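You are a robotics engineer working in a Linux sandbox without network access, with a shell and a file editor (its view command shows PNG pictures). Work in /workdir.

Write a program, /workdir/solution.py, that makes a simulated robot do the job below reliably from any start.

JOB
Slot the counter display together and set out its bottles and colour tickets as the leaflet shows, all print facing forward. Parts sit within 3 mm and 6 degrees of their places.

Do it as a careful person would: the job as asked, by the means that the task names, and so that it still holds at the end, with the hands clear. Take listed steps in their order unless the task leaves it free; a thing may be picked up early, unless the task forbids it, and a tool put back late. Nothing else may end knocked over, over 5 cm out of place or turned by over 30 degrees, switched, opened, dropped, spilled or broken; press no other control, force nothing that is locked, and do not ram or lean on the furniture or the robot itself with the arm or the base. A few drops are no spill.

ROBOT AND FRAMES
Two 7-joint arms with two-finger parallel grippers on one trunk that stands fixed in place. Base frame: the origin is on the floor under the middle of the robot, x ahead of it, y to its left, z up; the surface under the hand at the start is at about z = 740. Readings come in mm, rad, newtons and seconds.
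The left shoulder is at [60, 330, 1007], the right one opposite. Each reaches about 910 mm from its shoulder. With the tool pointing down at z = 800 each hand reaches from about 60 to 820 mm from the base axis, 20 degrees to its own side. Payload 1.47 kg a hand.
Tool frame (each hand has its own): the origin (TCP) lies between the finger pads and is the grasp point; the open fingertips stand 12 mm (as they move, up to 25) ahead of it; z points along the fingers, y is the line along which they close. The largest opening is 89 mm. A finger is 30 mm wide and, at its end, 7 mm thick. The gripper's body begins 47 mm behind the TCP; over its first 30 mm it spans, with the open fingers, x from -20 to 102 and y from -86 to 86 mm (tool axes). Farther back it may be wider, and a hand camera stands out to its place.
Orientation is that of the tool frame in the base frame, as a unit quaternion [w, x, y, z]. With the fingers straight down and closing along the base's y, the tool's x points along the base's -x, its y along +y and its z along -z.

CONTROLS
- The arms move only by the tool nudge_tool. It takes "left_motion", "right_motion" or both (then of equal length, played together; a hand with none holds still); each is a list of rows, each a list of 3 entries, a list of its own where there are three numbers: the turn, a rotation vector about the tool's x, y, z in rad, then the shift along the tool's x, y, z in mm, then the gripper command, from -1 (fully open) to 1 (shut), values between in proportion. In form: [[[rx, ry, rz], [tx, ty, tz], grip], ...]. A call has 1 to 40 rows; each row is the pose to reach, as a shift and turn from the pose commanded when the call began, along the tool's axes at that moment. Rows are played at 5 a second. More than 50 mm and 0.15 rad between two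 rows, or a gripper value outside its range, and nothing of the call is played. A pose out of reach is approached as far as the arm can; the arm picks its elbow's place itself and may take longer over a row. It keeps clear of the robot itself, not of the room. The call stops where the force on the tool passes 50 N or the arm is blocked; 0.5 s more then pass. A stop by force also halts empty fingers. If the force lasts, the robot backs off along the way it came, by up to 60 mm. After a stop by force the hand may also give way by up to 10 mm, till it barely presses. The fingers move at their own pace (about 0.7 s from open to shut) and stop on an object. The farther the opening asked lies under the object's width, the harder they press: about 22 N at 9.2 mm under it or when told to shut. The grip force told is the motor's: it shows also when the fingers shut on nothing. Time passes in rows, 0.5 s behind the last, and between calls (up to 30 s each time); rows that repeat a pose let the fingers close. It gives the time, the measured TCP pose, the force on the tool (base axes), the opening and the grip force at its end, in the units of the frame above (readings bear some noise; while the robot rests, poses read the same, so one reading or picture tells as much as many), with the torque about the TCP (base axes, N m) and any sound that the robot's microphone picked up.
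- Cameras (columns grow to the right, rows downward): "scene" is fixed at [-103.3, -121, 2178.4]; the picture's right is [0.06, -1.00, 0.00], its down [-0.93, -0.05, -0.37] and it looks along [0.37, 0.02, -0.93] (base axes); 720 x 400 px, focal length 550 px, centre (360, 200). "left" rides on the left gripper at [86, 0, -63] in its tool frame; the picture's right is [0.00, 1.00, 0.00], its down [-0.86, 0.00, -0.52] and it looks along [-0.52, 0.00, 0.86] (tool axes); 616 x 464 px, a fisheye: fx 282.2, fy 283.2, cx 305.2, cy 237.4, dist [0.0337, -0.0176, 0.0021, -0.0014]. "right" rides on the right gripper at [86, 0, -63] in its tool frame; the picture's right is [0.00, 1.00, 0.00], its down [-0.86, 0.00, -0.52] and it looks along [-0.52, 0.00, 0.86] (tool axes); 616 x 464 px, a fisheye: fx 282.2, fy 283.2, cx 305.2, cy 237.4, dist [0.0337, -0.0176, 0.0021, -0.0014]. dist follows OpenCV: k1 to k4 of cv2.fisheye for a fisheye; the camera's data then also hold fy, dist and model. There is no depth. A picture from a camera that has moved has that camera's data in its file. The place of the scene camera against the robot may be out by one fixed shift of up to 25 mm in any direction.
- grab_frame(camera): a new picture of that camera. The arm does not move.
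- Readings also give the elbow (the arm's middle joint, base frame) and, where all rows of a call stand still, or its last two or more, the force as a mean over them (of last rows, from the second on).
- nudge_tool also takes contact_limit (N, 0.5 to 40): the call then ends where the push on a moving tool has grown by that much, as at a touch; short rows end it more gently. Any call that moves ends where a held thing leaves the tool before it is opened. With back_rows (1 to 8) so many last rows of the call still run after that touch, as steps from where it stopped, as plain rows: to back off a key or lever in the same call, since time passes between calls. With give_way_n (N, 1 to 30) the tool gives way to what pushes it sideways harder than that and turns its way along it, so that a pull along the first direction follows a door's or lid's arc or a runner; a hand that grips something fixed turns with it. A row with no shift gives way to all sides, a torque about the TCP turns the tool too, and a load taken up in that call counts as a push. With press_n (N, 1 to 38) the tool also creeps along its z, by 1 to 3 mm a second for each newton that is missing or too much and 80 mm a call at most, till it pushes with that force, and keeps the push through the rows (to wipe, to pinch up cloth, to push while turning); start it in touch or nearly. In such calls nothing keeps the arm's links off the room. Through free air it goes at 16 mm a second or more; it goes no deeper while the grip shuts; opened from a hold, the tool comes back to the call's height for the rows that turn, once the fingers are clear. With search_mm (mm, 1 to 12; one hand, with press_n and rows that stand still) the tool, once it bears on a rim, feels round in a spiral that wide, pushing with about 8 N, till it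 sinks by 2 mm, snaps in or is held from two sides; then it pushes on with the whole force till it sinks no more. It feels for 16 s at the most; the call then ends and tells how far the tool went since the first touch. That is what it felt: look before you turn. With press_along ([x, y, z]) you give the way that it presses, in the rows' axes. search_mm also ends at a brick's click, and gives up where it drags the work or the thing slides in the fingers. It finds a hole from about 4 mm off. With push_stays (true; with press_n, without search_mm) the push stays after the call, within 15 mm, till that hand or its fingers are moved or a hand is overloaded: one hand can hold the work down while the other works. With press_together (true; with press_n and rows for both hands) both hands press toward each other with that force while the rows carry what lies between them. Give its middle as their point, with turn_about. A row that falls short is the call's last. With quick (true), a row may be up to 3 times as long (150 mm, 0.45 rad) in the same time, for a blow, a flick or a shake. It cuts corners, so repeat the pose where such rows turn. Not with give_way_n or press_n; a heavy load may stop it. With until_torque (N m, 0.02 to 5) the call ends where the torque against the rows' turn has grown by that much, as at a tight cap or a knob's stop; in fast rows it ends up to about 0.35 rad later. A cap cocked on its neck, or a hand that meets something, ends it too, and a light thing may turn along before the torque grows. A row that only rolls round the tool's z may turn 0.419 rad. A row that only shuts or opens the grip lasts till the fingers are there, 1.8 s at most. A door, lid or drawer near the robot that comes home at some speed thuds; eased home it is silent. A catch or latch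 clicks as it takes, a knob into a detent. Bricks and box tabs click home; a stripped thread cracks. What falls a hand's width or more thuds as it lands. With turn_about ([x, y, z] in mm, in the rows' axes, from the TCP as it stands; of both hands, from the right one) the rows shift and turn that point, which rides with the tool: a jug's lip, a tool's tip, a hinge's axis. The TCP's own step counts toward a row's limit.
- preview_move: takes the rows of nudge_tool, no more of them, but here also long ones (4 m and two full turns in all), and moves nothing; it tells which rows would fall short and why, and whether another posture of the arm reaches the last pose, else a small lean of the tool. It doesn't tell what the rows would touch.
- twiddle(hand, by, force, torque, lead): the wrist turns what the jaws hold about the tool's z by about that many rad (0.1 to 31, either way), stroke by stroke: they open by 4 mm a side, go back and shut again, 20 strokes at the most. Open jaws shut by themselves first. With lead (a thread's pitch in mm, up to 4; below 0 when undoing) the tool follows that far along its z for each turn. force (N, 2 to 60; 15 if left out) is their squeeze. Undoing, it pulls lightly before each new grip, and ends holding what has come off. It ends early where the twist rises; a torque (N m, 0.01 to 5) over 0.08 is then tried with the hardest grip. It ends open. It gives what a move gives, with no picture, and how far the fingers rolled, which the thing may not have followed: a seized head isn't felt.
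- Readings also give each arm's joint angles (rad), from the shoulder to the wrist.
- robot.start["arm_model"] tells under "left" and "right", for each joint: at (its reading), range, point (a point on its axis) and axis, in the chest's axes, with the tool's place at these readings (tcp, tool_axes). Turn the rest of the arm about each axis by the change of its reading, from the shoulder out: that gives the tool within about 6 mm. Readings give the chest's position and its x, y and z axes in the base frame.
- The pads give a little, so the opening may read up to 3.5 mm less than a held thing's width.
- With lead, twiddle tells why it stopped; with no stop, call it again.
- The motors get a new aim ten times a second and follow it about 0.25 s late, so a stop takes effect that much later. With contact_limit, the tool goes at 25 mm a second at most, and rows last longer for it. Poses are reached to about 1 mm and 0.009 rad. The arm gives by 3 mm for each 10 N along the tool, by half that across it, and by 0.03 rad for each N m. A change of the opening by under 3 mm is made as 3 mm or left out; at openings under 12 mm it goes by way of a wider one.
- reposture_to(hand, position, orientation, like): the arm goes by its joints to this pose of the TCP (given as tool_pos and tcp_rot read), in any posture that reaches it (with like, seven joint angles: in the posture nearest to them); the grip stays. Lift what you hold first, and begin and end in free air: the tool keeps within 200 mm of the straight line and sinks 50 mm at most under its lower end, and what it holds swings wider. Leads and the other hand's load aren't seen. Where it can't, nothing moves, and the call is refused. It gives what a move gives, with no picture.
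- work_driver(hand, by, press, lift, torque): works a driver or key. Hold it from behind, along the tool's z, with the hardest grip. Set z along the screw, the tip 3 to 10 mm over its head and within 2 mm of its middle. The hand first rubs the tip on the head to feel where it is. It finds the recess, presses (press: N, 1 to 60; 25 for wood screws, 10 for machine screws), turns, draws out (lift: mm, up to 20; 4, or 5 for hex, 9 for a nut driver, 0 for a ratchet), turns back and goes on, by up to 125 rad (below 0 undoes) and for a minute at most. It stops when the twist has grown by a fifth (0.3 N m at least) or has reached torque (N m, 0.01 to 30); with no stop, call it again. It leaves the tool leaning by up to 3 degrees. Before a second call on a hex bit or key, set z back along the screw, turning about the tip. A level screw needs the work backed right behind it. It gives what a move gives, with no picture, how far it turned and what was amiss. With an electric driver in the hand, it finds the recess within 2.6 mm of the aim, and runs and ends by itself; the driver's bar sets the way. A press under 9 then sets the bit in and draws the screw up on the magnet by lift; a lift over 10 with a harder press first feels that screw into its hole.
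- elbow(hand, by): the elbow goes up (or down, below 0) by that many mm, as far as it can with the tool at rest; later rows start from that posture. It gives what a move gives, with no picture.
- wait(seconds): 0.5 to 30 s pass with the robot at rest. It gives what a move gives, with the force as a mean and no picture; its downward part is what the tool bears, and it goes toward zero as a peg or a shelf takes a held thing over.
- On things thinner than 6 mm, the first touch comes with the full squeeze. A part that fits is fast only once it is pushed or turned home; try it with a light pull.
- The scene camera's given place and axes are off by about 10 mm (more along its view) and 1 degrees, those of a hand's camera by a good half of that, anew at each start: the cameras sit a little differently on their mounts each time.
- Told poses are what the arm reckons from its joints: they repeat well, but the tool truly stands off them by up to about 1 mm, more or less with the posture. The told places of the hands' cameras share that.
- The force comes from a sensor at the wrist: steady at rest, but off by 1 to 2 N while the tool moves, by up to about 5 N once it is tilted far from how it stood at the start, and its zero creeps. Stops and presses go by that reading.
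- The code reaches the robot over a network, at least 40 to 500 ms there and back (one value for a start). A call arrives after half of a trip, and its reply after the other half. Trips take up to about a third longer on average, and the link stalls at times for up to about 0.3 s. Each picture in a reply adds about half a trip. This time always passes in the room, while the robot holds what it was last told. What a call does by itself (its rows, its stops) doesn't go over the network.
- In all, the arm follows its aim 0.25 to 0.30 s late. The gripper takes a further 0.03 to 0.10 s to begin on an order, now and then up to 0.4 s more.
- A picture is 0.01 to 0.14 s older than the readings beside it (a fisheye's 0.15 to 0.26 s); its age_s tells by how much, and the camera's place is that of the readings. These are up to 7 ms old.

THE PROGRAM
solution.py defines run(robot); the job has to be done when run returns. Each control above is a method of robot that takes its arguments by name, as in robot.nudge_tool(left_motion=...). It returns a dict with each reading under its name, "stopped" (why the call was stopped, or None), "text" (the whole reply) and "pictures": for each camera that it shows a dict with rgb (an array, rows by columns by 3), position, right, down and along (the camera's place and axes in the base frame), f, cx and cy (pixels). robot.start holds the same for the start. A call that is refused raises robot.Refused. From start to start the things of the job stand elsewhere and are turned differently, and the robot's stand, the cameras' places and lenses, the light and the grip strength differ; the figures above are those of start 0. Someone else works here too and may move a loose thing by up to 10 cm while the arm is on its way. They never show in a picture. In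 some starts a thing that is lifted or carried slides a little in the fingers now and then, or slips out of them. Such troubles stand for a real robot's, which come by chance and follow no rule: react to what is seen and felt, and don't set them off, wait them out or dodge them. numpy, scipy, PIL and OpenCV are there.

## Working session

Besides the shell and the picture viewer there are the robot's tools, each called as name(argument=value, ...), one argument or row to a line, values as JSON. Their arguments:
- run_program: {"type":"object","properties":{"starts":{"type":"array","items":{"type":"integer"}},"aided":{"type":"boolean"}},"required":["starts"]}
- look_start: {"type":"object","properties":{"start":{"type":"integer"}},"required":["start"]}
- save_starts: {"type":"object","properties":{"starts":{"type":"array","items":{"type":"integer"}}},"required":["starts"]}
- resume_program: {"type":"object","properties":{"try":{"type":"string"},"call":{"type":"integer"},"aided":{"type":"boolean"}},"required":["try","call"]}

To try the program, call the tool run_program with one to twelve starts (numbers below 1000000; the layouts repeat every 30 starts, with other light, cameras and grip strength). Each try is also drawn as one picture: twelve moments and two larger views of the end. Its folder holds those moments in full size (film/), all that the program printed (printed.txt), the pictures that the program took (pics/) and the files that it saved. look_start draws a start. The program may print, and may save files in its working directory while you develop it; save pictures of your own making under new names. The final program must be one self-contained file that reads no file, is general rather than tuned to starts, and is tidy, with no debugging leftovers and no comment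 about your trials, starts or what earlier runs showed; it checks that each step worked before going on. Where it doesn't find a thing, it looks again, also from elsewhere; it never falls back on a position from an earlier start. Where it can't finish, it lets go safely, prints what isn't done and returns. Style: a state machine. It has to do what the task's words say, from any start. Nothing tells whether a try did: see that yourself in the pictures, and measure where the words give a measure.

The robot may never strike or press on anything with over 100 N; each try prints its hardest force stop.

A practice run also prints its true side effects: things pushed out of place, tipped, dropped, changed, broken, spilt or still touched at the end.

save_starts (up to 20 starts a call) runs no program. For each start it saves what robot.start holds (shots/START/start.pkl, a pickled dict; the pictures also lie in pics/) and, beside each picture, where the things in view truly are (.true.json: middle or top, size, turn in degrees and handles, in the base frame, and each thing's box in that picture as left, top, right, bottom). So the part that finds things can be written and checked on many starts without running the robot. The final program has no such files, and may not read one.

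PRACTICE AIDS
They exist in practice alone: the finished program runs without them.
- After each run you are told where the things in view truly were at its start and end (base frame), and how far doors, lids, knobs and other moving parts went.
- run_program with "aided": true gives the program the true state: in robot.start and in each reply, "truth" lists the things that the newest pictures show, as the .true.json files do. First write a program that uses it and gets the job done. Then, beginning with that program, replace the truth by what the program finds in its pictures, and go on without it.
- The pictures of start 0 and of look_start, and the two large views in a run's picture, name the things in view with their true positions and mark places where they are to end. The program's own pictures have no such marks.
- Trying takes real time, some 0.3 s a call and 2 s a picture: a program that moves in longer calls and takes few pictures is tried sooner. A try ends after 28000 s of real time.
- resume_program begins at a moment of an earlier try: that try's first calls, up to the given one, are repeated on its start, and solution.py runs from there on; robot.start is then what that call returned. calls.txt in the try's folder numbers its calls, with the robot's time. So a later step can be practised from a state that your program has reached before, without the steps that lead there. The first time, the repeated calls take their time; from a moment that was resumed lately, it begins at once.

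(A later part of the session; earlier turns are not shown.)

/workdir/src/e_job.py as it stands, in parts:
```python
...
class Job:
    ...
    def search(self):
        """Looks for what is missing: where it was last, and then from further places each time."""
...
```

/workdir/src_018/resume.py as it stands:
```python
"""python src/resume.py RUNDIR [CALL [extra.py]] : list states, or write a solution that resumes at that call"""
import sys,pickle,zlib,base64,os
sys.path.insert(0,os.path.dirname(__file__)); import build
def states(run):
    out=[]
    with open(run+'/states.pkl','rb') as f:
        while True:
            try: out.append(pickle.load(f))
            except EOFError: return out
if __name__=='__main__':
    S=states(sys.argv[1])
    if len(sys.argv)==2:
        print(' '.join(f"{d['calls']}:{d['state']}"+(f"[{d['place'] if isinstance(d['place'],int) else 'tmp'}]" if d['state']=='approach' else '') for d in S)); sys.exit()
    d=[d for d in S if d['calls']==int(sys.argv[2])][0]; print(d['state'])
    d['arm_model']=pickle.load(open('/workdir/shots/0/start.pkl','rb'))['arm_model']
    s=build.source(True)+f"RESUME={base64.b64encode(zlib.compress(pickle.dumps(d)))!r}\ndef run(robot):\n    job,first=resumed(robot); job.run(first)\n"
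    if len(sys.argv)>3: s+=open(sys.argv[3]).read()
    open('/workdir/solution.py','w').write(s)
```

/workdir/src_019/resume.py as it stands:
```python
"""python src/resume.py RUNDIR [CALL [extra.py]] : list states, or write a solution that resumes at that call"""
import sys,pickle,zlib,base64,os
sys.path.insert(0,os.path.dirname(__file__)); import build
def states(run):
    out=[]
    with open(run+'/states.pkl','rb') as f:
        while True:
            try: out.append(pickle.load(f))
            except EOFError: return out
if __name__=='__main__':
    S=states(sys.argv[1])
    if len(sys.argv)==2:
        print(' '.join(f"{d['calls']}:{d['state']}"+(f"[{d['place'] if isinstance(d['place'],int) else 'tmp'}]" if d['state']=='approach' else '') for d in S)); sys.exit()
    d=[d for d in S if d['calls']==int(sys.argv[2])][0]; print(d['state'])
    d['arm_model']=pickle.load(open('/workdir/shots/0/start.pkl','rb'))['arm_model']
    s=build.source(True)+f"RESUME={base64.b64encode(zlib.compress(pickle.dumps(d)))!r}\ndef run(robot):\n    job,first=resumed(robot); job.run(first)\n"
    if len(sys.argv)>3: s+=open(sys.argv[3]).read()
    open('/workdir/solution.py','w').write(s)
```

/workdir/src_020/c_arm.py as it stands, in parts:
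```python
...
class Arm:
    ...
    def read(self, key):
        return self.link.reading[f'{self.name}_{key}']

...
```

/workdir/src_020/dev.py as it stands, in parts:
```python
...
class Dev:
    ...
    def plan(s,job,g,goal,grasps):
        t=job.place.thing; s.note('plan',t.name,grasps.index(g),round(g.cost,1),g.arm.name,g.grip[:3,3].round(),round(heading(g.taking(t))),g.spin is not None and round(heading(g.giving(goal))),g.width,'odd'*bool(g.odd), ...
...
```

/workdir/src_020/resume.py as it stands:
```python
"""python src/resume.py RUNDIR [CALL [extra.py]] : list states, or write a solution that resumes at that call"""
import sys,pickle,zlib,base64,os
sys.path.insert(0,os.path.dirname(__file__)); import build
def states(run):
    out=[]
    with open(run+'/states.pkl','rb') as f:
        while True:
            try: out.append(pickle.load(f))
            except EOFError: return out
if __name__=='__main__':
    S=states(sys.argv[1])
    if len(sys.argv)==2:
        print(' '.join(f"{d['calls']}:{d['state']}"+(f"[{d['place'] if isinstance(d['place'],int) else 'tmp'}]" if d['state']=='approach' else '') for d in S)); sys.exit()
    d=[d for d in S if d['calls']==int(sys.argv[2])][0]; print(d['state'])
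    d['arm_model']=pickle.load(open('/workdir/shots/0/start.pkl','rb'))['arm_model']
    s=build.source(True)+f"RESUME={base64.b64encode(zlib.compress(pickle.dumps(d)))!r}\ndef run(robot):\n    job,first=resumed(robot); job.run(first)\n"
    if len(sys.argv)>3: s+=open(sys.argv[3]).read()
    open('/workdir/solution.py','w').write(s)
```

```bash
cd /workdir; cat w/off.py w/t1.py w/t2.py w/v2.py w/h_live.py w/h1.py w/mk.sh w/ed.py
```

```text
"""offline helpers: S = solution namespace; pics(run); load(run, fNNN); overlay"""
import sys,glob,json,pickle,os,types,numpy as np,cv2
sys.path.insert(0,'/workdir/src'); import build
S=types.ModuleType('S'); exec(compile(build.source(True),'/workdir/solution.py','exec'),S.__dict__)
S.DEV.note=lambda *a: print(*a) if S.DEV.loud else None
S.DEV.loud=True; S.DEV.save=False
def rd(run):
    if os.path.isdir(str(run)): return run
    g=sorted(glob.glob(f'/workdir/runs/{run}*')) if '_' not in run else sorted(glob.glob('/workdir/runs/%s*start%s'%tuple(run.split('_'))))
    return g[0]
def pic(path):
    j=json.load(open(path[:-4]+'.json')); j=j.get('camera',j) if isinstance(j.get('camera'),dict) else j
    p={k:(np.array(v) if isinstance(v,list) else v) for k,v in j.items()}
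    p['rgb']=cv2.imread(path)[...,::-1].copy(); p['hand']=path.split('_')[-1][:-4]; return p
def picfiles(run): return [None]+[f for f in sorted(glob.glob(rd(run)+'/pics/*.png'),key=lambda f:int(os.path.basename(f).split('_')[0])) if not os.path.basename(f).startswith('000')]
class Fake:
    class Refused(Exception): pass
    def __init__(s,i=0): s.start=pickle.load(open(f'/workdir/shots/{i}/start.pkl','rb'))
def job(i=0): return S.Job(Fake(i))
def load(run,k):
    d=pickle.load(open(glob.glob(rd(run)+f'/f{k:03d}_*.pkl')[0],'rb')); J=job(); F=picfiles(run); V=[]
    J.link.reading={**J.link.reading,**d['reading']}
    for t in [J.base,*J.things]: t.pose=d['poses'][t.name]
    for v in d['views']:
        cam=getattr(J,v['hand']).camera; cam.mount=v['mount']; cam.balance=v['balance']
        p=pic(F[v['index']]); assert np.linalg.norm(p['position']-v['told'][:3,3])<.5,(p['position'],v['told'])
        w=S.View(p,cam,v['robot']); w.told=v['told']; w.error=v['error']; w.index=v['index']; w.raw=p['rgb']; V.append(w)
    J.room=J.base.pose; J.by={t.name:t for t in [J.base,*J.things]}
    return J,V,[J.by[n] for n in d['things']],d
def overlay(v,things,solids,scale=2,crop=None,reach=2,edges=True,raw=False):
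    img=np.clip(v.rgb*215,0,255).astype(np.uint8) if not raw else v.raw
    x0=y0=0
    if crop is not None:
        x0,y0,x1,y1=[int(c) for c in crop]; pad=cv2.copyMakeBorder(img,400,400,400,400,0); img=pad[y0+400:y1+400,x0+400:x1+400]
    img=cv2.resize(img,None,fx=scale,fy=scale,interpolation=cv2.INTER_CUBIC)
    def P(p): return tuple(int(round(c*16)) for c in (p-[x0,y0]+.5)*scale-.5)
    for t in things:
        if t.pose is None: continue
        o=solids(t); w,pts,n=S.visible(v,t,o)
        if not len(w): continue
        _,local,_,seen,across,trust=S.trace(v,t,o,reach)
        px=v.project(S.carried(t.pose,local)); good=abs(((seen-px)*across).sum(1))<1.1
        for p in v.project(pts):
            ok=len(px) and (np.linalg.norm(px[good]-p,axis=1)<.01).any()
            cv2.circle(img,P(p),int(16*(1 if scale<3 else 1.5)),(0,200,0) if ok else (255,0,0),-1,cv2.LINE_AA,4)
    return img
def focus(v,t,margin=25,size=None):
    p=v.project(S.carried(t.pose,t.shape.points.astype(float))); p=np.clip(p,0,[616,464]); c=(p.min(0)+p.max(0))/2; h=(size or (p.max(0)-p.min(0)).max()/2+margin)
    return [*(c-h),*(c+h)]
def upright(v,img):
    a=v.pose[:3,:3].T@[0,0,1]; b=v.pose[:3,:3].T@[1,0,0]
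    d=a[:2] if np.hypot(*a[:2])>.35 else b[:2]
    k=int(round(np.degrees(np.arctan2(d[0],-d[1]))/90))%4
    return np.ascontiguousarray(np.rot90(img,k))
def sheet(imgs,path='/workdir/w/a.png',cols=2):
    h=max(i.shape[0] for i in imgs); w=max(i.shape[1] for i in imgs); cols=min(cols,len(imgs)); rows=-(-len(imgs)//cols)
    out=np.zeros((rows*h,cols*w,3),np.uint8)
    for k,i in enumerate(imgs): out[k//cols*h:k//cols*h+i.shape[0],k%cols*w:k%cols*w+i.shape[1]]=i
    cv2.imwrite(path,out[...,::-1])
if __name__=='__main__':
    # off.py run f1 f2 ... : zoomed overlays of the first thing in each dump
    run=sys.argv[1]; imgs=[]; size=int(os.environ.get('SZ',520))
    for k in sys.argv[2:]:
        J,V,T,d=load(run,int(k))
        for v in V:
            if os.environ.get('FULL'): imgs.append(upright(v,overlay(v,T,J.solids,size/616))); continue
            c=focus(v,T[0]); imgs.append(upright(v,overlay(v,T,J.solids,size/(int(c[2])-int(c[0])),c)))
    sheet(imgs,cols=int(os.environ.get('COLS',3)))
from off import *
np.set_printoptions(suppress=True,linewidth=200)
J,V,T,d=load('020_100',55); t=T[0]; print([x.name for x in T])
P=[J.room@S.shift(x,y,-1)@S.turn('y',a)@S.turn('x',90)@S.shift(0,0,-16) for x in (-97,-99,-101,-103) for y in range(-90,-20,2) for a in (0,8,16,24)]
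o=J.solids(t)
for p in S.likeliest(V,t,np.array(P),2,o,3):
    t.pose=p; sc=S.sweep(V,t,p[None],2,o); h,c=S.fit(V,{t:S.LOOSE},J.solids)[t]; print(sc,h,c,S.share_of(h,c),S.DEV.where(J,t),S.carried(S.inverse(J.room),t.middle()),[S.sweep(V,t,t.pose[None],dd,o,60).round(2) for dd in (5,4,3,2)])
    if 'best' not in dir() or h-.4*c>best[0]: best=h-.4*c,t.pose
t.pose=best[1]
def crop(v):
    c=focus(v,t,25); return upright(v,overlay(v,[t],J.solids,330/(int(c[2])-int(c[0])),c))
sheet([crop(v) for v in V],cols=5)
from off import *
import time
np.set_printoptions(suppress=True,linewidth=200)
J,V,T,d=load('020_100',55); t=T[0]
true=J.room@S.frame((-101.1,-51.3,-.8))@S.screw(np.r_[0,0,0,np.radians([89.8,-1.1,-1.2])]); tm=S.carried(true,t.shape.middle)
t.last_pose=J.room@S.shift(-150,-90,60)
others=J.solids(t); barred=S.joined(S.grown(others,3),S.placed(J.room,S.LEAFLET))
filled,within=S.hull(V,'white',tm+np.array([[0,0,0],[0,0,10],[0,10,0],[0,-10,-10],[2,0,0],[-2,0,0]]),S.grown(others,-.5)); print(filled,within)
t0=time.time(); P=S.tumbled(V,t,J.below(t.last_place()),130,S.grown(others,-.5),barred); print(len(P),time.time()-t0)
m=P[:,:3,:3]@t.shape.middle+P[:,:3,3]; dd=np.linalg.norm(m-tm,axis=1); print('near',(dd<8).sum(),dd.min())
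loc=S.carried(S.inverse(J.room),m); print(np.histogram(loc[:,2],bins=np.arange(-30,250,20))[0]); 
u,c=np.unique((loc//30).astype(int),axis=0,return_counts=True); o=np.argsort(-c)[:12]; print(np.c_[u[o]*30+15,c[o]])
from fall import *
C=cases(); out={}
for i in [int(a) for a in sys.argv[1:]]:
    run,k=C[i]; J,V,T,d=load(run,k); t=T[0]; t0=time.time(); print(i,run,k,len(V),end=' ')
    t.pose=None; t.last_pose=frame(d['extra']['last'])@J.room@inverse(frame(J.room[:3,3]))@frame(-t.shape.middle); S.DEV.truth=d['extra']['truth']
    notes=[]; S.DEV.note=lambda *a:notes.append(' '.join(str(x) for x in a))
    J.locate(t,V,.55,130)
    print(*[n for n in notes if not n.startswith('print')],[n for n in notes if n.startswith('print')][:1],'mine',t.pose is not None and round(np.degrees(np.arccos(t.pose[2,2]))),round(time.time()-t0),'s',flush=True)
    pickle.dump((t.pose,t.astray),open(f'/tmp/v2_{i}.pkl','wb'))

# ---- practice harness: lets a carried part fall, to practise the recovery
def harness(job, wanted, rng):
    carry=job.carry
    def dropping():
        arm,place=job.grasp.arm,job.place
        if job.grasp.spin is None or place.thing.astray or not wanted(job): return carry()
        target=place.goal(job.base)@turn('z',job.grasp.spin); arm.sag=SAG
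        hover=perch(arm,target@arm.grip,place.depth+18+SAG,job.obstacles(),None,9)
        job.go_home(job.other(arm))
        legs=hover is not None and arm.route(hover,job.surroundings(arm),arm.read('opening'))
        if not legs: return carry()
        poses=[p for l in legs for p in l]; k=max(1,int(rng.uniform(*SHARE)*len(poses)))
        arm.follow([poses[:k]],job.surroundings(arm))
        here=arm.pose; rows=[unscrew(inverse(here)@p) for p in (poses[k:k+3]+[poses[-1]]*3)[:3]]
        DEV.note('NOTE harness drop',place.thing.name,k,len(poses),here[:3,3].round()); DROPS.append(place.thing.name)
        job.link.call('nudge_tool',**{arm.name+'_motion':[[r[3:].tolist(),r[:3].tolist(),float(1-2*(arm.width+16)/89)] for r in rows]})
        arm.asked_axes=arm.pose[:3,:3]; arm.set_fingers(0)
        raise Trouble('harness: nothing fell')
    dropping.__name__='carry'; job.carry=dropping
DROPS=[]; SHARE=(.15,1)
def run(robot):
    job=Job(robot); rng=np.random.default_rng(int(abs(sum(robot.start['left_tool_pos']))*10))
    setup(job,rng)
    job.run(job.raise_arms)
SHARE=(.5,.9)
def setup(job,rng):
    harness(job,lambda j:j.place.thing.kind=='panel' and j.place.thing.name not in DROPS,rng)
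    choose=job.choose
    def limited():
        if all(t.done or t.given_up for t in job.things[:2]) or job.troubles>7: return job.stop
        return choose()
    limited.__name__='choose'; job.choose=limited
cd /workdir; python src/build.py; cat w/h_live.py w/$1 >> solution.py; python -m py_compile solution.py && echo built
def sub(path, old, new, count=1):
    path='/workdir/src/'+{'a':'a_geometry','b':'b_vision','c':'c_arm','d':'d_plan','e':'e_job'}.get(path,path)+'.py'
    s=open(path).read(); assert s.count(old)>=1, (path, old[:60]); assert count!=1 or s.count(old)==1,(path,old[:60],s.count(old)); open(path,'w').write(s.replace(old,new))
def between(path,a,b,new):
    path='/workdir/src/'+{'a':'a_geometry','b':'b_vision','c':'c_arm','d':'d_plan','e':'e_job'}.get(path,path)+'.py'
    s=open(path).read(); i=s.index(a); j=s.index(b,i); open(path,'w').write(s[:i]+new+s[j:])
```

```bash
cd /workdir; d=$(ls -d runs/020*start101); grep -n "front sign" $d/log.txt | head -5; awk '/approach header sign/{f=1} f' $d/log.txt | cut -c1-200 | sed -n 1,150p
```

```text
8: 140 #72 found front sign [0.86] [ 57.6 290.1 -17.8] r[-0.  -0.3  0. ] 
73: 610 #309 == approach front sign real 1154
74: 637 #317 plan front sign 0 15.5 left [ -0. -10.  41.] -90 -90 4  lean 40 0
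89: 736 #373 TROUBLE the front sign does not go in
90: 736 #373 == recover front sign real 1376
 548 #274 == approach header sign real 1068
 548 #274 plan header sign 0 0.0 left [  0.   0. 145.] 90 90 4  lean 0 0
 562 #280 f18 hover 1 0.76 moved [-0.3  0.1 -0.2] [ 0.   0.1 -0.1] [ 95.5 290.6 -18.7] r[ 0.1 -2.2 -0.1] 
 569 #284 closed 4.1 4 [0.0, 0.0, 0.1]
 586 #293 f19 held 2 0.9 moved [ 0.8 -0.7  0.2] [ 0.3 -0.2 -0. ] 
 600 #300   low -2.5 [0. 0.] MET [0.3 0.3 0.4] [-7. -4.  2.]
 601 #302 f20 held 1 0.88 moved [-0.3 -0.   0. ] [ 0.1  0.  -0.1] 
 610 #309 f21 inspect 2 0.79 moved [-0.7  1.1 -0.2] [0.  5.1 0. ] [-19.1 291.1 -18.2] r[0.  5.1 0. ] 
 610 #309 misfit 1.28 5.14
 610 #309 == approach front sign real 1154
 637 #317 plan front sign 0 15.5 left [ -0. -10.  41.] -90 -90 4  lean 40 0
 649 #322 f22 hover 1 0.94 moved [-0.7 -2.1 -0. ] [-0.   0.6  0. ] [ 56.8 288.  -17.8] r[-0.   0.3  0. ] 
 659 #326 closed 4.1 4 [0.3, -0.3, 0.0]
 688 #344 f23 held 1 0.79 moved [-1.1 -0.  -0.7] [ 0.4 -0.2 -0.5]  l:-0.2 r:0.4
 700 #350   low 18 [0. 0.] MET [-0.4  0.9 22.8] [5. 2. 2.]
 707 #354   low 2 [0. 0.] MET [ 0.3 -0.6 11.9] [ 8. -6. -0.]
 709 #355   low 8.4 [0. 0.] MET [ 0.3 -0.9 11.9] [-1.  2.  2.]
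 712 #357   low 11.2 [1. 0.] MET [ 0.3 -1.  11.9] [-3.  4.  0.]
 713 #358   low 8.4 [0.3 0. ] MET [ 0.4 -1.  11.8] [-3. -1. -0.]
 717 #361   low 8.4 [-0.8  0. ] MET [-0.8 -0.6 11.3] [-4.  1. -4.]
 722 #364   low 8.4 [-0.5  0. ] MET [-0.1 -0.3 10.9] [-3.  6. -5.]
 726 #367   low 8.4 [-0.2  0. ] MET [-0.4  0.3 11.1] [-1.  0. -1.]
 730 #369   low 11.2 [3.2 0. ] MET [-0.1 -0.4 11. ] [-1.  0. -1.]
 731 #370   low 8.4 [-0.1  0. ] MET [-0.2  0.2 11.2] [-1.  0. -1.]
 736 #373   low 8.4 [-1.5  0. ] MET [-1.2 -0.3 10.5] [ 3. -5.  1.]
 736 #373 TROUBLE the front sign does not go in
 736 #373 == recover front sign real 1376
 749 #383 f24 held 2 0.66 moved [0.2 0.6 0.6] [-0.9  0.2  0.6]  l:-0.2 r:0.6
 764 #391   low 2 [0. 0.] MET [0.1 0.4 9.7] [-1.  2.  3.]
 768 #393   low 2 [0. 0.] MET [-0.1 -0.4  4.5] [0. 2. 0.]
 769 #394   low 1.0 [0. 0.] MET [ 0.  -0.6  4.2] [-1. -2.  5.]
 773 #397   low 1.0 [0.2 0. ] MET [ 0.2 -0.6  4.3] [-4. -3.  0.]
 775 #398   low 3.8 [ 0.2 -0.6] MET [-0.2 -0.5  4.2] [ 1.  1. -5.]
 778 #400   low 1.0 [0.2 0. ] MET [ 0.2 -0.4  4.2] [-1. -3.  1.]
 782 #403   low 1.0 [0.2 0. ] MET [ 0.3 -0.5  4.1] [-6. -0. -2.]
 787 #406   low 1.0 [0.1 0. ] MET [-0.2 -0.4  4.4] [-8.  3. -4.]
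 790 #408   low 3.8 [3.2 0. ] MET [-0.2 -0.4  4.1] [-7.  7. -1.]
 791 #409   low 1.0 [-0.2  0. ] MET [-0.2 -0.4  4.1] [-7.  7. -1.]
 795 #411   low 3.8 [-3.2  0. ] MET [-0.9 -0.1  4.3] [-9. -7. -0.]
 796 #412   low 1.0 [-0.9  0. ] MET [-0.8 -0.2  4.2] [-9. -7. -0.]
 796 #412 TROUBLE the front sign does not go in
 796 #412 == recover front sign real 1527
 802 #415 == put_back front sign real 1540
 808 #418 STOP stopped in row 4 (left hand): the held thing left the tool; the commanded pose is now the measured o
 808 #418 SOUND heard: thud
 808 #418 TROUBLE the front sign left the fingers
 808 #418 == recover front sign real 1551
 830 #430 == search front sign real 1569
 855 #442 print front sign [None, 0]
 855 #442 print front sign [None, 0]
 855 #442 print front sign [None, None]
 855 #442 print front sign [None, 0]
 855 #442 found front sign [-0.43] None
 873 #451 print front sign [None, None]
 873 #451 print front sign [None, None]
 873 #451 print front sign [None, None]
 873 #451 print front sign [None, None]
 873 #451 found front sign [0.0, 0.0, -0.51] None
 894 #460 print front sign [None, 7]
 894 #460 print front sign [None, 12]
 894 #460 print front sign [2, None]
 894 #460 print front sign [None, 2]
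 894 #460 found front sign [-0.31] None
 936 #477 print front sign [1, None]
 936 #477 print front sign [1, None]
 936 #477 print front sign [None, 1]
 936 #477 print front sign [None, 0]
 936 #477 found front sign [-0.4] None
 956 #486 found front sign [0.06] None
 996 #514 print front sign [None, None]
 996 #514 print front sign [None, None]
 996 #514 print front sign [None, None]
 996 #514 print front sign [None, None]
 996 #514 found front sign [0.1, -0.49] [-54.  262.6 105.1] r[-13.2 136.8  94.9] 
1084 #550 print front sign [None, None]
1084 #550 print front sign [None, None]
1084 #550 print front sign [None, None]
1084 #550 print front sign [None, None]
1102 #559 print front sign [None, 0]
1102 #559 print front sign [None, None]
1102 #559 print front sign [None, None]
1102 #559 print front sign [None, None]
1102 #559 found front sign [-0.79] [-21.  290.8 -12.3] r[ -25.    -0.2 -178.2] 
1127 #568 print front sign [None, None]
1127 #568 print front sign [None, None]
1127 #568 print front sign [None, None]
1127 #568 print front sign [0, None]
1127 #568 f32 close 7 0.85 moved [-0.2 -0.1 41.6] [179.9  -0.   -1.9] [ -9.3 291.   27.6] r[  -0.  -165.2    0.1] 
1127 #568 == approach front sign real 1885
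1127 #568 relay [(22.2), (25.0), (25.5), (26.0), (28.5), (29.2), (29.3), (31.6), (31.7)] l(3.9) w4 [  0. 107.   9.] z[ 0.  -0.9  0.3]; r(1.8) w4 [ 0.  0. 44.] z[ 0.  0. -1.];
1127 #568 plan front sign 3 2.9 left [  0. 134.  -1.] -90 False 4.0 odd lean 140 0
1148 #573 f33 hover 1 0.56 moved [0.  0.1 1.8] [-0.3 -0.1 -0.5] [ -9.8 291.1  25.9] r[   0.6 -165.3   -0.5] 
1155 #576 floor 1.686117890293661
1162 #577 closed 12.9 4.0 [-5.9, -1.6, 3.5]
1162 #577 == back_off front sign real 1941
1162 #577 NOTE back off front sign
1167 #579 == search front sign real 1948
1200 #592 print front sign [None, None]
1200 #592 print front sign [None, None]
1200 #592 print front sign [None, None]
1200 #592 print front sign [None, None]
1200 #592 found front sign [0.5, -0.51] None
1223 #605 print front sign [None, None]
1223 #605 print front sign [None, None]
1223 #605 print front sign [None, None]
1223 #605 print front sign [None, None]
1223 #605 found front sign [0.5, 0.03, -0.5] None
1246 #614 found front sign [0.0, 0.06] None
1286 #629 print front sign [1, None]
1286 #629 print front sign [1, None]
1286 #629 print front sign [None, 0]
1286 #629 print front sign [0, None]
1286 #629 found front sign [0.4, -0.47] None
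1305 #638 found front sign [0.4, 0.06] None
1340 #661 print front sign [None, None]
1340 #661 print front sign [None, None]
1340 #661 print front sign [None, None]
1340 #661 print front sign [None, None]
1340 #661 found front sign [0.31, -0.78] [-20.3 291.2 -14.2] r[-1.3 12.1 -0.5] 
1369 #670 print front sign [None, None]
1369 #670 print front sign [0, None]
1369 #670 print front sign [None, None]
1369 #670 print front sign [0, None]
1369 #670 f40 close 7 0.88 moved [ 6.2 -1.5 41.3] [   1.3 -173.4   -2.1] [ -5.6 290.5  24.9] r[   0.2 -161.3   -0.3] 
1369 #670 == approach front sign real 2189
1369 #670 NOTE no relay
1369 #670 TROUBLE there is no way to grasp the front sign
1369 #670 == recover front sign real 2192
1381 #676 == approach front sign real 2202
1381 #676 NOTE no relay
1381 #676 TROUBLE there is no way to grasp the front sign
1381 #676 == recover front sign real 2205
1381 #676 == approach front sign real 2205
1381 #676 NOTE no relay
1381 #676 TROUBLE there is no way to grasp the front sign
1381 #676 == recover front sign real 2209
1381 #676 == approach front sign real 2209
1381 #676 NOTE no relay
1381 #676 TROUBLE there is no way to grasp the front sign
1381 #676 == recover front sign real 2213
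1381 #676 == approach front sign real 2213
1381 #676 NOTE no relay
1381 #676 TROUBLE there is no way to grasp the front sign
1381 #676 == recover front sign real 2216
1381 #676 == approach header sign real 2216
1381 #676 plan header sign 0 0.0 left [  0.   0. 145.] 90 90 4  lean 0 0
1401 #679 f41 hover 1 0.8 moved [ 0.2 -1.  -0.1] [-0.  -0.  -0.1] [-18.9 290.1 -18.3] r[ 0.   5.1 -0.1] 
1409 #683 closed 4.1 4 [-0.1, -0.2, 0.1]
1431 #693 f42 held 2 0.9 moved [-0.7  0.3  0.1] [-0.1 -0.2 -0.1]  l:0.8 r:0.1
1449 #702   low -2.5 [0. 0.] MET [ 0.2 -0.   0.6] [-4. -2. -3.]
```

```bash
cd /workdir; cat > w/q2.py <<'E'
import glob,re,sys
rows=[]
for d in sorted(glob.glob('/workdir/runs/020*start*')+glob.glob('/workdir/runs/017*start*')):
    cur=None; L=open(d+'/log.txt').read().split('\n')
    for i,l in enumerate(L):
        w=l.split()
        if len(w)<3: continue
        if w[2]=='plan': cur=' '.join(w[3:5]); plan=l; first=True
        if len(w)>3 and w[3]=='held' and cur and cur.split()[1] in('rail','sign') and first:
            first=False
            m=re.search(r'moved \[(.*?)\] \[(.*?)\]',l); lows=[]
            for k in L[i+1:]:
                if ' low ' not in k: break
                if 'MET' in k: lows.append(float(re.search(r'MET \[(.*?)\]',k).group(1).split()[2]))
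            print(d.split('/')[-1][:3],d.split('start')[-1],cur[:8].ljust(8),re.search(r'(left|right)',plan).group(1)[0],'lean',plan.split()[-2].rjust(2),'v',w[4],w[5],m.group(1).ljust(16),m.group(2).ljust(15),'park' if 'l:' not in l else '',lows[:7],'FAIL' if 'TROUBLE' in k else '')
E
python w/q2.py | grep -v park | awk 'length>0' | cut -c1-130
```

```text
017 33 middle r l lean  0 v 2 0.91 -0.4  1.4  0.3    0.2 -0.6 -0.3   [-0.2] 
017 33 rear rai l lean 10 v 2 0.91 -1.   0.1 -0.3    0.1 -0.5 -0.2   [0.4] 
017 33 front si l lean  0 v 2 0.92 -0.7  0.4  0.1   -0.  -0.3 -0.3   [-0.4] 
017 33 header s l lean 40 v 2 0.94 -0.1 -0.3  0.3   -0.  -0.2 -0.    [0.5] 
017 34 middle r l lean  0 v 2 0.88 -0.1  1.1 -0.1   -0.2 -0.3 -0.    [0.4] 
017 34 rear rai l lean 10 v 2 0.76  0.3  0.9 -0.1   -0.3 -0.3  0.    [-0.4] 
017 34 front si l lean  0 v 2 0.79 -0.1  1.3  0.6   -0.3  0.  -0.2   [15.0, -0.0] 
017 34 header s l lean  0 v 2 0.9  0.2  1.6 -1.1   -0.   0.2 -0.2   [1.1] 
017 36 middle r l lean  0 v 2 0.77  1.2 -0.3 -0.    -0.1 -0.4  0.3   [-0.2] 
017 36 rear rai l lean 10 v 2 0.73  1.4  0.3 -0.2    0.5 -0.2  0.2   [0.3] 
017 36 front si l lean  0 v 2 0.84  0.5  0.8 -0.1   -0.4 -0.3 -0.1   [15.6, 0.7] 
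017 36 header s l lean 10 v 2 0.93 0.6 0.3 0.2       0.  -0.   0.1   [0.6] 
017 37 middle r l lean  0 v 2 0.76 -0.4 -0.2  0.2   -0.1 -0.3 -0.1   [0.4] 
017 37 rear rai l lean  0 v 2 0.75  0.  -0.4  0.     0.1 -0.4 -0.    [21.6, 12.9, -0.0] 
017 37 front si l lean  0 v 2 0.82 -0.2  1.3  0.1   -0.  -0.3 -0.1   [0.4] 
017 37 header s l lean  0 v 2 0.92 -0.3  1.2 -0.4    0.1 -0.2 -0.2   [0.6] 
017 38 middle r l lean  0 v 2 0.86 -0.2  0.7 -0.1   -0.  -0.4 -0.1   [0.3] 
017 38 rear rai l lean 10 v 2 0.75 -0.1 -0.4 -0.3   -0.2 -0.3  0.    [0.1] 
017 38 front si l lean  0 v 2 0.86  0.1  1.1 -0.2   -0.2 -0.3 -0.1   [0.4] 
017 38 header s l lean 40 v 2 0.93 0.2 0.1 0.1      -0.2  0.3 -0.1   [0.4] 
017 39 middle r l lean  0 v 2 0.82 0.4 0.7 0.1      -0.3 -0.5  0.1   [0.2] 
017 39 rear rai l lean  0 v 2 0.77  1.1 -1.3 -0.7   -0.1 -0.4  0.1   [-0.0] 
017 39 front si l lean  0 v 2 0.86 0.2 0.5 0.5      -0.   0.1 -0.2   [0.0] 
017 39 header s l lean  0 v 2 0.92  1.  -0.3  0.2    0.  -0.1  0.    [1.0] 
017 49 middle r l lean  0 v 2 0.81  0.9 -1.1  0.5    0.2 -0.5 -0.1   [-0.1] 
017 49 rear rai l lean  0 v 2 0.79  0.8 -0.6  0.1   -0.2 -0.4 -0.4   [0.2] 
017 49 front si l lean  0 v 2 0.76 0.2 1.4 0.5      -0.5 -0.4 -0.4   [0.2] 
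017 49 header s l lean  0 v 2 0.94  0.1 -0.7 -0.9    0.2 -0.1 -0.4   [0.9] 
017 55 middle r l lean  0 v 2 0.79 -0.2 -0.3 -0.4   -0.2 -0.4 -0.1   [0.0] 
017 55 rear rai l lean  0 v 2 0.76 -0.1 -0.4  0.    -0.1 -0.4 -0.3   [0.2] 
017 55 front si l lean  0 v 2 0.78  0.1 -1.   0.1   -0.1 -0.4 -0.3   [-0.4] 
017 55 header s l lean 20 v 2 0.92  0.3 -0.9  0.2    0.2 -0.1 -0.1   [0.0] 
017 57 middle r l lean  0 v 2 0.91 -0.3  0.4  0.3   -0.2 -0.5  0.    [-0.0] 
017 57 rear rai l lean  0 v 2 0.81 0.3 0.3 0.1       0.  -0.4 -0.3   [0.1] 
017 57 front si l lean  0 v 2 0.82 0.4 0.7 0.3      -0.3 -0.1 -0.2   [0.1] 
017 57 header s l lean  0 v 2 0.95  0.8 -0.3 -2.4   -0.1  0.   0.1   [1.3] 
020 100 header s l lean 20 v 2 0.93  1.  -0.7  0.1   -0.  -0.1  0.1   [0.3] 
020 101 middle r l lean  0 v 2 0.9 -0.6  1.3  0.    -0.3 -0.4 -0.2   [0.2] 
020 101 rear rai l lean 10 v 2 0.72 -0.6  0.7 -0.8    0.1 -0.5 -0.    [0.3] 
020 101 front si l lean 40 v 1 0.79 -1.1 -0.  -0.7    0.4 -0.2 -0.5   [22.8, 11.9, 11.9, 11.9, 11.8, 11.3, 10.9] FAIL
020 101 header s l lean  0 v 2 0.9 -0.7  0.3  0.1   -0.1 -0.2 -0.1   [0.6] 
020 102 middle r l lean  0 v 2 0.81 0.3 0.6 0.4      -0.3 -0.3 -0.    [-0.3] 
020 102 rear rai l lean 10 v 2 0.78 0.6 0.2 0.3       0.1 -0.3 -0.1   [0.2] 
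020 102 front si l lean 10 v 2 0.83 0.1 0.5 0.3      -0.3 -0.   0.1   [-0.3] 
020 102 header s l lean 10 v 2 0.92 0.5 1.  0.2       0.1 -0.  -0.    [0.5] 
020 103 middle r l lean  0 v 2 0.79  0.1  1.1 -0.    -0.  -0.5  0.2   [-0.0] 
020 103 rear rai l lean 10 v 2 0.72 -0.1 -1.  -0.1   -0.2 -0.4 -0.1   [0.4] 
020 103 front si l lean  0 v 2 0.8  0.4 -0.9 -0.4   -0.3 -0.4 -0.1   [0.6] 
020 103 header s l lean 40 v 2 0.93 -0.9 -0.8  0.2   -0.1 -0.2  0.1   [0.4] 
020 104 middle r l lean  0 v 2 0.84 0.4 1.6 0.8      -0.3 -0.4  0.1   [0.0] 
020 104 rear rai l lean  0 v 2 0.81 -0.1  0.4  0.    -0.1 -0.4 -0.2   [0.4] 
020 104 front si l lean  0 v 2 0.75 0.2 0.1 0.3      -0.3 -0.1 -0.2   [0.2] 
020 104 header s l lean 20 v 2 0.95  0.3 -2.7 -0.3   -0.3 -0.1  0.4   [0.4] 
020 105 middle r l lean  0 v 2 0.89 1.  1.4 0.1      -0.  -0.4  0.1   [0.6] 
020 105 rear rai l lean 10 v 2 0.78  0.8 -1.1  0.6   -0.5 -0.3 -0.1   [0.4] 
020 105 front si l lean  0 v 2 0.82 0.2 0.9 0.1      -0.2 -0.3 -0.1   [0.5] 
020 105 header s l lean 10 v 2 0.94  0.9  0.2 -0.6   -0.3 -0.   0.1   [5.1, 5.2, 5.4, 5.2, 5.3, 5.2, 5.5] FAIL
020 106 middle r l lean  0 v 2 0.82 -0.   0.8 -0.8    0.  -0.3  0.1   [14.7, 1.6] 
020 106 rear rai l lean 30 v 2 0.8  0.2 -0.3 -0.4    0.4 -0.5  0.    [0.4] 
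020 106 front si l lean  0 v 2 0.87  0.2 -0.4 -0.3   -0.1 -0.2 -0.2   [-0.4] 
020 106 header s l lean 72 v 2 0.94 -0.9 -1.1 -0.4    0.1  0.1 -0.3   [0.5] 
020 107 middle r l lean  0 v 2 0.8 -0.8  0.4  0.2   -0.  -0.5 -0.1   [-0.4] 
020 107 rear rai l lean  0 v 2 0.77 -0.6  0.3 -0.8   -0.  -0.6  0.1   [0.0] 
020 107 front si l lean  0 v 2 0.84 -0.2  1.   0.1   -0.1 -0.3 -0.1   [-0.1] 
020 107 header s l lean  0 v 2 0.93 -0.2  0.6 -1.1   -0.1 -0.3  0.    [0.9] 
020 108 middle r l lean  0 v 2 0.78 -0.7  0.8 -0.1    0.1 -0.5 -0.1   [0.3] 
020 108 rear rai l lean  0 v 2 0.65 -0.3 -1.  -0.7    0.2  0.  -0.    [0.4] 
020 108 front si l lean  0 v 2 0.71 -0.2 -0.4 -0.1   -0.2  0.1 -0.3   [-0.1] 
020 108 header s l lean 40 v 2 0.93  0.4  0.1 -0.6   -0.4  0.2  0.    [16.3, 15.4, 15.5, 15.6, 15.3, 15.7, 14.7] FAIL
020 109 middle r l lean  0 v 2 0.84 0.9 1.1 1.1       0.1 -0.6  0.1   [-0.1] 
020 109 rear rai l lean  0 v 2 0.8  0.4 -0.3 -0.3    0.1 -0.3  0.1   [0.0] 
020 109 front si l lean  0 v 2 0.87 0.4 0.5 0.7      -0.2 -0.4 -0.1   [0.3] 
020 109 header s l lean  0 v 2 0.95 -0.4  0.3 -0.3   0.  0.3 0.       [0.8] 
020 110 middle r l lean  0 v 2 0.79 -0.7  0.9  0.3    0.1 -0.6 -0.3   [15.8, 7.7, 7.7, 6.1, -0.1] 
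020 110 rear rai l lean 10 v 2 0.75 -0.3 -1.5 -0.3    0.2 -0.6 -0.2   [16.1, 7.3, 7.4, 7.3, 7.5, 7.3, 7.1] 
020 110 front si l lean  0 v 2 0.77 -0.6  0.4  0.2   -0.2 -0.3 -0.5   [16.7, 8.6, 8.5, 5.8, 6.7, 6.9, 6.3] 
020 110 header s l lean 30 v 2 0.91 -0.7 -3.9 -0.4   -0.5  0.3  0.1   [30.1, 30.0, 30.0, 30.0, 0.1] 
020 111 middle r l lean  0 v 2 0.76 -0.1  1.4  0.2    0.  -0.6 -0.1   [1.1] 
020 111 rear rai l lean  0 v 2 0.73 -0.4  0.3 -0.1    0.1 -0.4 -0.    [-0.1] 
020 111 front si l lean  0 v 2 0.76 0.3 0.1 0.8      -0.2 -0.1 -0.1   [-0.2] 
020 111 header s l lean 40 v 2 0.92  0.5 -1.7 -1.    -0.2 -0.2  0.    [0.4] 
```

```bash
cd /workdir; show(){ d=$(ls -d runs/020*start$1); awk -v a=$2 -v b=$3 '$1>=a && $1<=b' $d/calls.log | sed -E 's/\[[^]]*\] \[[^]]*\] F/F/; s/nudge_tool //; s/stopped in row/stop/' | cut -c1-125; }; show 101 347 373; grep -n "header sign does not\|rear rail" runs/020*start10[58]/log.txt runs/020*start110/log.txt | cut -d/ -f2- | cut -c1-150
```

```text
347 695.3 left 3 2.5 [473.4, 137.0, 846.9] F [0.3, -0.1, -0.5] [0.05, 0.03, 0.05] 4.1 None
348 696.5 left 2 2.5 [473.6, 137.1, 845.2] F [0.5, 0.0, 1.6] [-0.17, 0.0, 0.08] 4.1 None
349 698.7 left 7 2.5 [473.0, 136.4, 840.0] F [0.0, 0.2, 2.6] [-0.27, 0.02, 0.03] 4.1 None
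350 700.5 left 5 2.5 [473.0, 137.6, 832.9] F [0.3, -0.2, -0.5] [0.06, 0.01, 0.01] 4.1 stop 5 (left hand): the force on the to
351 702.1 left 4 4 [472.8, 136.8, 830.0] F [0.3, 0.0, 0.5] [0.19, 0.03, 0.05] 4.1 None
352 703.2 left 1 2.5 [473.4, 137.1, 829.3] F [-0.5, 0.5, 2.2] [0.47, 0.06, 0.12] 4.1 None
353 705.4 left 7 2.5 [473.6, 136.8, 823.3] F [-0.4, 1.1, 2.1] [0.54, 0.05, 0.11] 4.1 None
354 706.8 left 5 2.5 [473.4, 135.9, 822.0] F [-0.1, 0.7, 1.6] [0.39, 0.02, 0.06] 4.1 stop 3 (left hand): the force on the too
355 708.6 left 4 4 [473.7, 136.0, 822.1] F [0.2, 0.1, 0.8] [0.29, 0.02, 0.02] 4.1 stop 4 (left hand): the force on the tool c
356 709.6 left 1 6 [473.8, 136.0, 822.1] F [0.0, -0.1, 2.6] [0.49, 0.02, 0.05] 4.1 None
357 711.6 left 4 4 [473.8, 136.0, 822.1] F [0.2, -0.2, 0.8] [0.27, 0.0, 0.02] 4.1 stop 4 (left hand): the force on the tool c
358 712.9 left 5 2.5 [473.6, 136.0, 822.0] F [0.2, 0.2, 0.4] [0.24, 0.06, 0.08] 4.1 stop 2 (left hand): the force on the tool
359 713.9 left 1 6 [473.6, 136.0, 822.0] F [0.1, 0.0, 0.3] [0.21, 0.05, 0.07] 4.1 None
360 715.7 left 5 4 [472.5, 136.4, 821.6] F [0.9, -0.6, 2.2] [0.37, 0.0, -0.05] 4.1 None
361 717.1 left 4 2.5 [472.5, 136.4, 821.5] F [0.7, -0.4, 1.7] [0.32, 0.01, -0.03] 4.1 stop 3 (left hand): the force on the to
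362 718.2 left 1 6 [472.5, 136.3, 821.5] F [0.4, -0.4, 1.5] [0.32, 0.04, -0.02] 4.1 None
363 720.6 left 8 4 [473.0, 136.5, 821.5] F [-2.7, -0.3, 1.3] [0.29, 0.1, -0.07] 4.1 None
364 722.0 left 4 2.5 [473.4, 136.7, 821.1] F [-3.1, -0.5, 0.9] [0.1, 0.1, 0.02] 4.1 stop 3 (left hand): the force on the tool
365 723.0 left 1 6 [473.4, 136.8, 821.1] F [-3.4, -0.3, 1.5] [0.24, 0.11, -0.13] 4.1 None
366 724.8 left 5 4 [473.1, 137.4, 821.7] F [-0.9, -0.4, -0.5] [0.12, 0.06, -0.1] 4.1 None
367 726.4 left 4 2.5 [472.9, 137.2, 821.3] F [-0.6, -0.4, 0.5] [0.24, 0.02, -0.11] 4.1 stop 4 (left hand): the force on the t
368 727.4 left 1 6 [472.8, 137.2, 821.3] F [-0.3, -0.3, 0.4] [0.23, 0.04, -0.09] 4.1 None
369 729.9 left 10 4 [473.2, 136.5, 821.2] F [-0.9, -0.4, 0.1] [0.23, 0.04, -0.13] 4.1 stop 8 (left hand): the force on the to
370 731.3 left 3 2.5 [473.1, 137.1, 821.4] F [-0.4, -0.6, 0.1] [0.2, 0.05, -0.12] 4.1 stop 3 (left hand): the force on the to
371 732.4 left 1 6 [472.8, 136.9, 821.2] F [-1.2, -0.3, 0.1] [0.11, 0.06, -0.14] 4.1 None
372 734.7 left 7 4 [471.7, 137.3, 821.7] F [2.8, -0.2, -0.6] [0.02, -0.02, -0.17] 4.1 None
373 736.4 left 4 2.5 [471.9, 136.4, 820.7] F [2.0, -0.4, 0.9] [0.23, 0.02, -0.14] 4.1 stop 4 (left hand): the force on the to
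020_start105/log.txt:6: 114 #64 found rear rail [0.88] [ 19.7 290.4 -18.1] r[ 0.  -0.8  0. ] 
020_start105/log.txt:53: 352 #189 == approach rear rail real 821
020_start105/log.txt:54: 352 #189 plan rear rail 0 1.4 left [ 0.  2. 33.] 90 90 4  lean 10 0
020_start105/log.txt:103: 676 #389 TROUBLE the header sign does not go in
020_start105/log.txt:250:1612 #1024 review f76 left side panel:0.63/75/0.8 right side panel:0.59/70/1.5 middle rail:0.00/0/0.6 rear rail:0.50/15/0.8 f
020_start108/log.txt:6: 136 #66 found rear rail [0.85] [ 19.5 290.1 -17.7] r[ 0.  -0.3 -0. ] 
020_start108/log.txt:61: 421 #204 == approach rear rail real 929
020_start108/log.txt:62: 421 #204 plan rear rail 0 0.8 left [ 0. 15. 35.] 90 90 4  lean 0 0
020_start108/log.txt:106: 764 #377 TROUBLE the header sign does not go in
020_start108/log.txt:238:1855 #956 review f75 left side panel:0.63/75/1.6 right side panel:0.56/62/1.4 middle rail:0.00/0/0.6 rear rail:0.50/13/0.3 fr
020_start110/log.txt:7: 116 #67 found rear rail [0.86] [ 20.2 289.5 -17.7] r[ 0.  -0.2  0. ] 
020_start110/log.txt:57: 364 #198 == approach rear rail real 874
020_start110/log.txt:58: 364 #198 plan rear rail 0 1.5 left [ 0.  2. 33.] 90 90 4  lean 10 0
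020_start110/log.txt:89: 532 #301 TROUBLE the header sign does not go in
020_start110/log.txt:363:2320 #1349 review f88 left side panel:0.65/74/1.9 right side panel:0.64/69/1.7 middle rail:0.00/0/0.5 rear rail:0.50/13/1.9 f
```

```bash
cd /workdir; cat w/fall.py; cat w/two.sh; ls runs | head -80 | tr '\n' ' '; ls $(ls -d runs/020*start101) | tr '\n' ' '
```

```text
from off import *
import resume,time
globals().update({k:v for k,v in S.__dict__.items() if not k.startswith('__') and k not in('DEV','run','line')})
CAM=frame([86,0,-63],np.array([[0,1,0],[-.857,0,-.515],[-.515,0,.857]]).T)
def oldcase(run,after,count,opening=14):
    d=[d for d in resume.states(rd(run)) if d['state']=='search' and d['calls']>after][0]
    J=job(); S.DEV.restore(J,d); F=picfiles(run); V=[]
    for k in range(d['n']+1,d['n']+1+count):
        p=pic(F[k]); cam=getattr(J,p['hand']).camera
        told=frame(p['position'],np.array([p['right'],p['down'],p['along']]).T)
        v=View(p,cam,placed(told@inverse(CAM),hand_boxes(opening if p['hand']=='left' else 30))); v.raw=p['rgb']; V.append(v)
    J.by={t.name:t for t in J.things}
    return J,V
if __name__=='__main__':
    imgs=[]
    for run,c in (('017_35',74),('017_51',77),('017_38',372)):
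        J,V=oldcase(run,c,3)
        imgs+=[upright(v,cv2.resize(v.raw,None,fx=.8,fy=.8,interpolation=cv2.INTER_AREA)) for v in V]
    sheet(imgs,cols=3)
def cases(pattern='018'):
    out=[]
    for f in sorted(glob.glob(f'/workdir/runs/{pattern}*/f*_fall.pkl')):
        r=f.split('/')[-2]; out.append((r.replace('start',''),int(os.path.basename(f)[1:4])))
    return out
cd /workdir/w; export OMP_NUM_THREADS=1 OPENBLAS_NUM_THREADS=1; P=$1; shift
echo "$@" | tr ' ' '\n' | xargs -P2 -I{} sh -c "timeout 140 python $P {} > '/tmp/two_{}.txt' 2>&1"
for i in "$@"; do cat /tmp/two_$i.txt | cut -c1-220 | tail -${T:-4}; done
003_start0 004_start0 005_start0 006_start0 007_start0 008_start0 009_start1 009_start2 009_start3 010_start0 011_start0 011_start2 012_start0 013_start0 014_start0 015_start0 016_start0 016_start1 016_start3 016_start6 016_start7 016_start8 017_start31 017_start33 017_start34 017_start35 017_start36 017_start37 017_start38 017_start39 017_start49 017_start51 017_start55 017_start57 018_start60 018_start62 018_start64 018_start66 018_start67 018_start69 018_start70 018_start71 018_start72 018_start73 018_start74 018_start75 019_start62 019_start70 019_start73 020_start100 020_start101 020_start102 020_start103 020_start104 020_start105 020_start106 020_start107 020_start108 020_start109 020_start110 020_start111 calls.log calls.txt f001_survey.pkl f002_hover.pkl f003_held.pkl f004_held.pkl f005_inspect.pkl f006_hover.pkl f007_held.pkl f008_held.pkl f009_inspect.pkl f010_hover.pkl f011_held.pkl f012_held.pkl f013_inspect.pkl f014_hover.pkl f015_held.pkl f016_held.pkl f017_inspect.pkl f018_hover.pkl f019_held.pkl f020_held.pkl f021_inspect.pkl f022_hover.pkl f023_held.pkl f024_held.pkl f025_stock.pkl f026_stock.pkl f027_stock.pkl f028_stock.pkl f029_stock.pkl f030_stock.pkl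 f031_stock.pkl f032_close.pkl f033_hover.pkl f034_stock.pkl f035_stock.pkl f036_stock.pkl f037_stock.pkl f038_stock.pkl f039_stock.pkl f040_close.pkl f041_hover.pkl f042_held.pkl f043_held.pkl f044_inspect.pkl f045_hover.pkl f046_held.pkl f047_held.pkl f048_inspect.pkl f049_hover.pkl f050_held.pkl f051_held.pkl f052_inspect.pkl f053_hover.pkl f054_held.pkl f055_inspect.pkl f056_hover.pkl f057_held.pkl f058_inspect.pkl f059_hover.pkl f060_held.pkl f061_inspect.pkl f062_hover.pkl f063_held.pkl f064_inspect.pkl f065_hover.pkl f066_held.pkl f067_inspect.pkl f068_hover.pkl f069_held.pkl f070_inspect.pkl f071_hover.pkl f072_held.pkl f073_inspect.pkl f074_hover.pkl f075_held.pkl f076_inspect.pkl f077_hover.pkl f078_held.pkl f079_inspect.pkl f080_hover.pkl f081_held.pkl f082_inspect.pkl f083_hover.pkl f084_held.pkl f085_inspect.pkl f086_hover.pkl f087_held.pkl f088_inspect.pkl f089_review.pkl f090_review.pkl film film.png log.txt pics printed.txt solution.py states.pkl 
```

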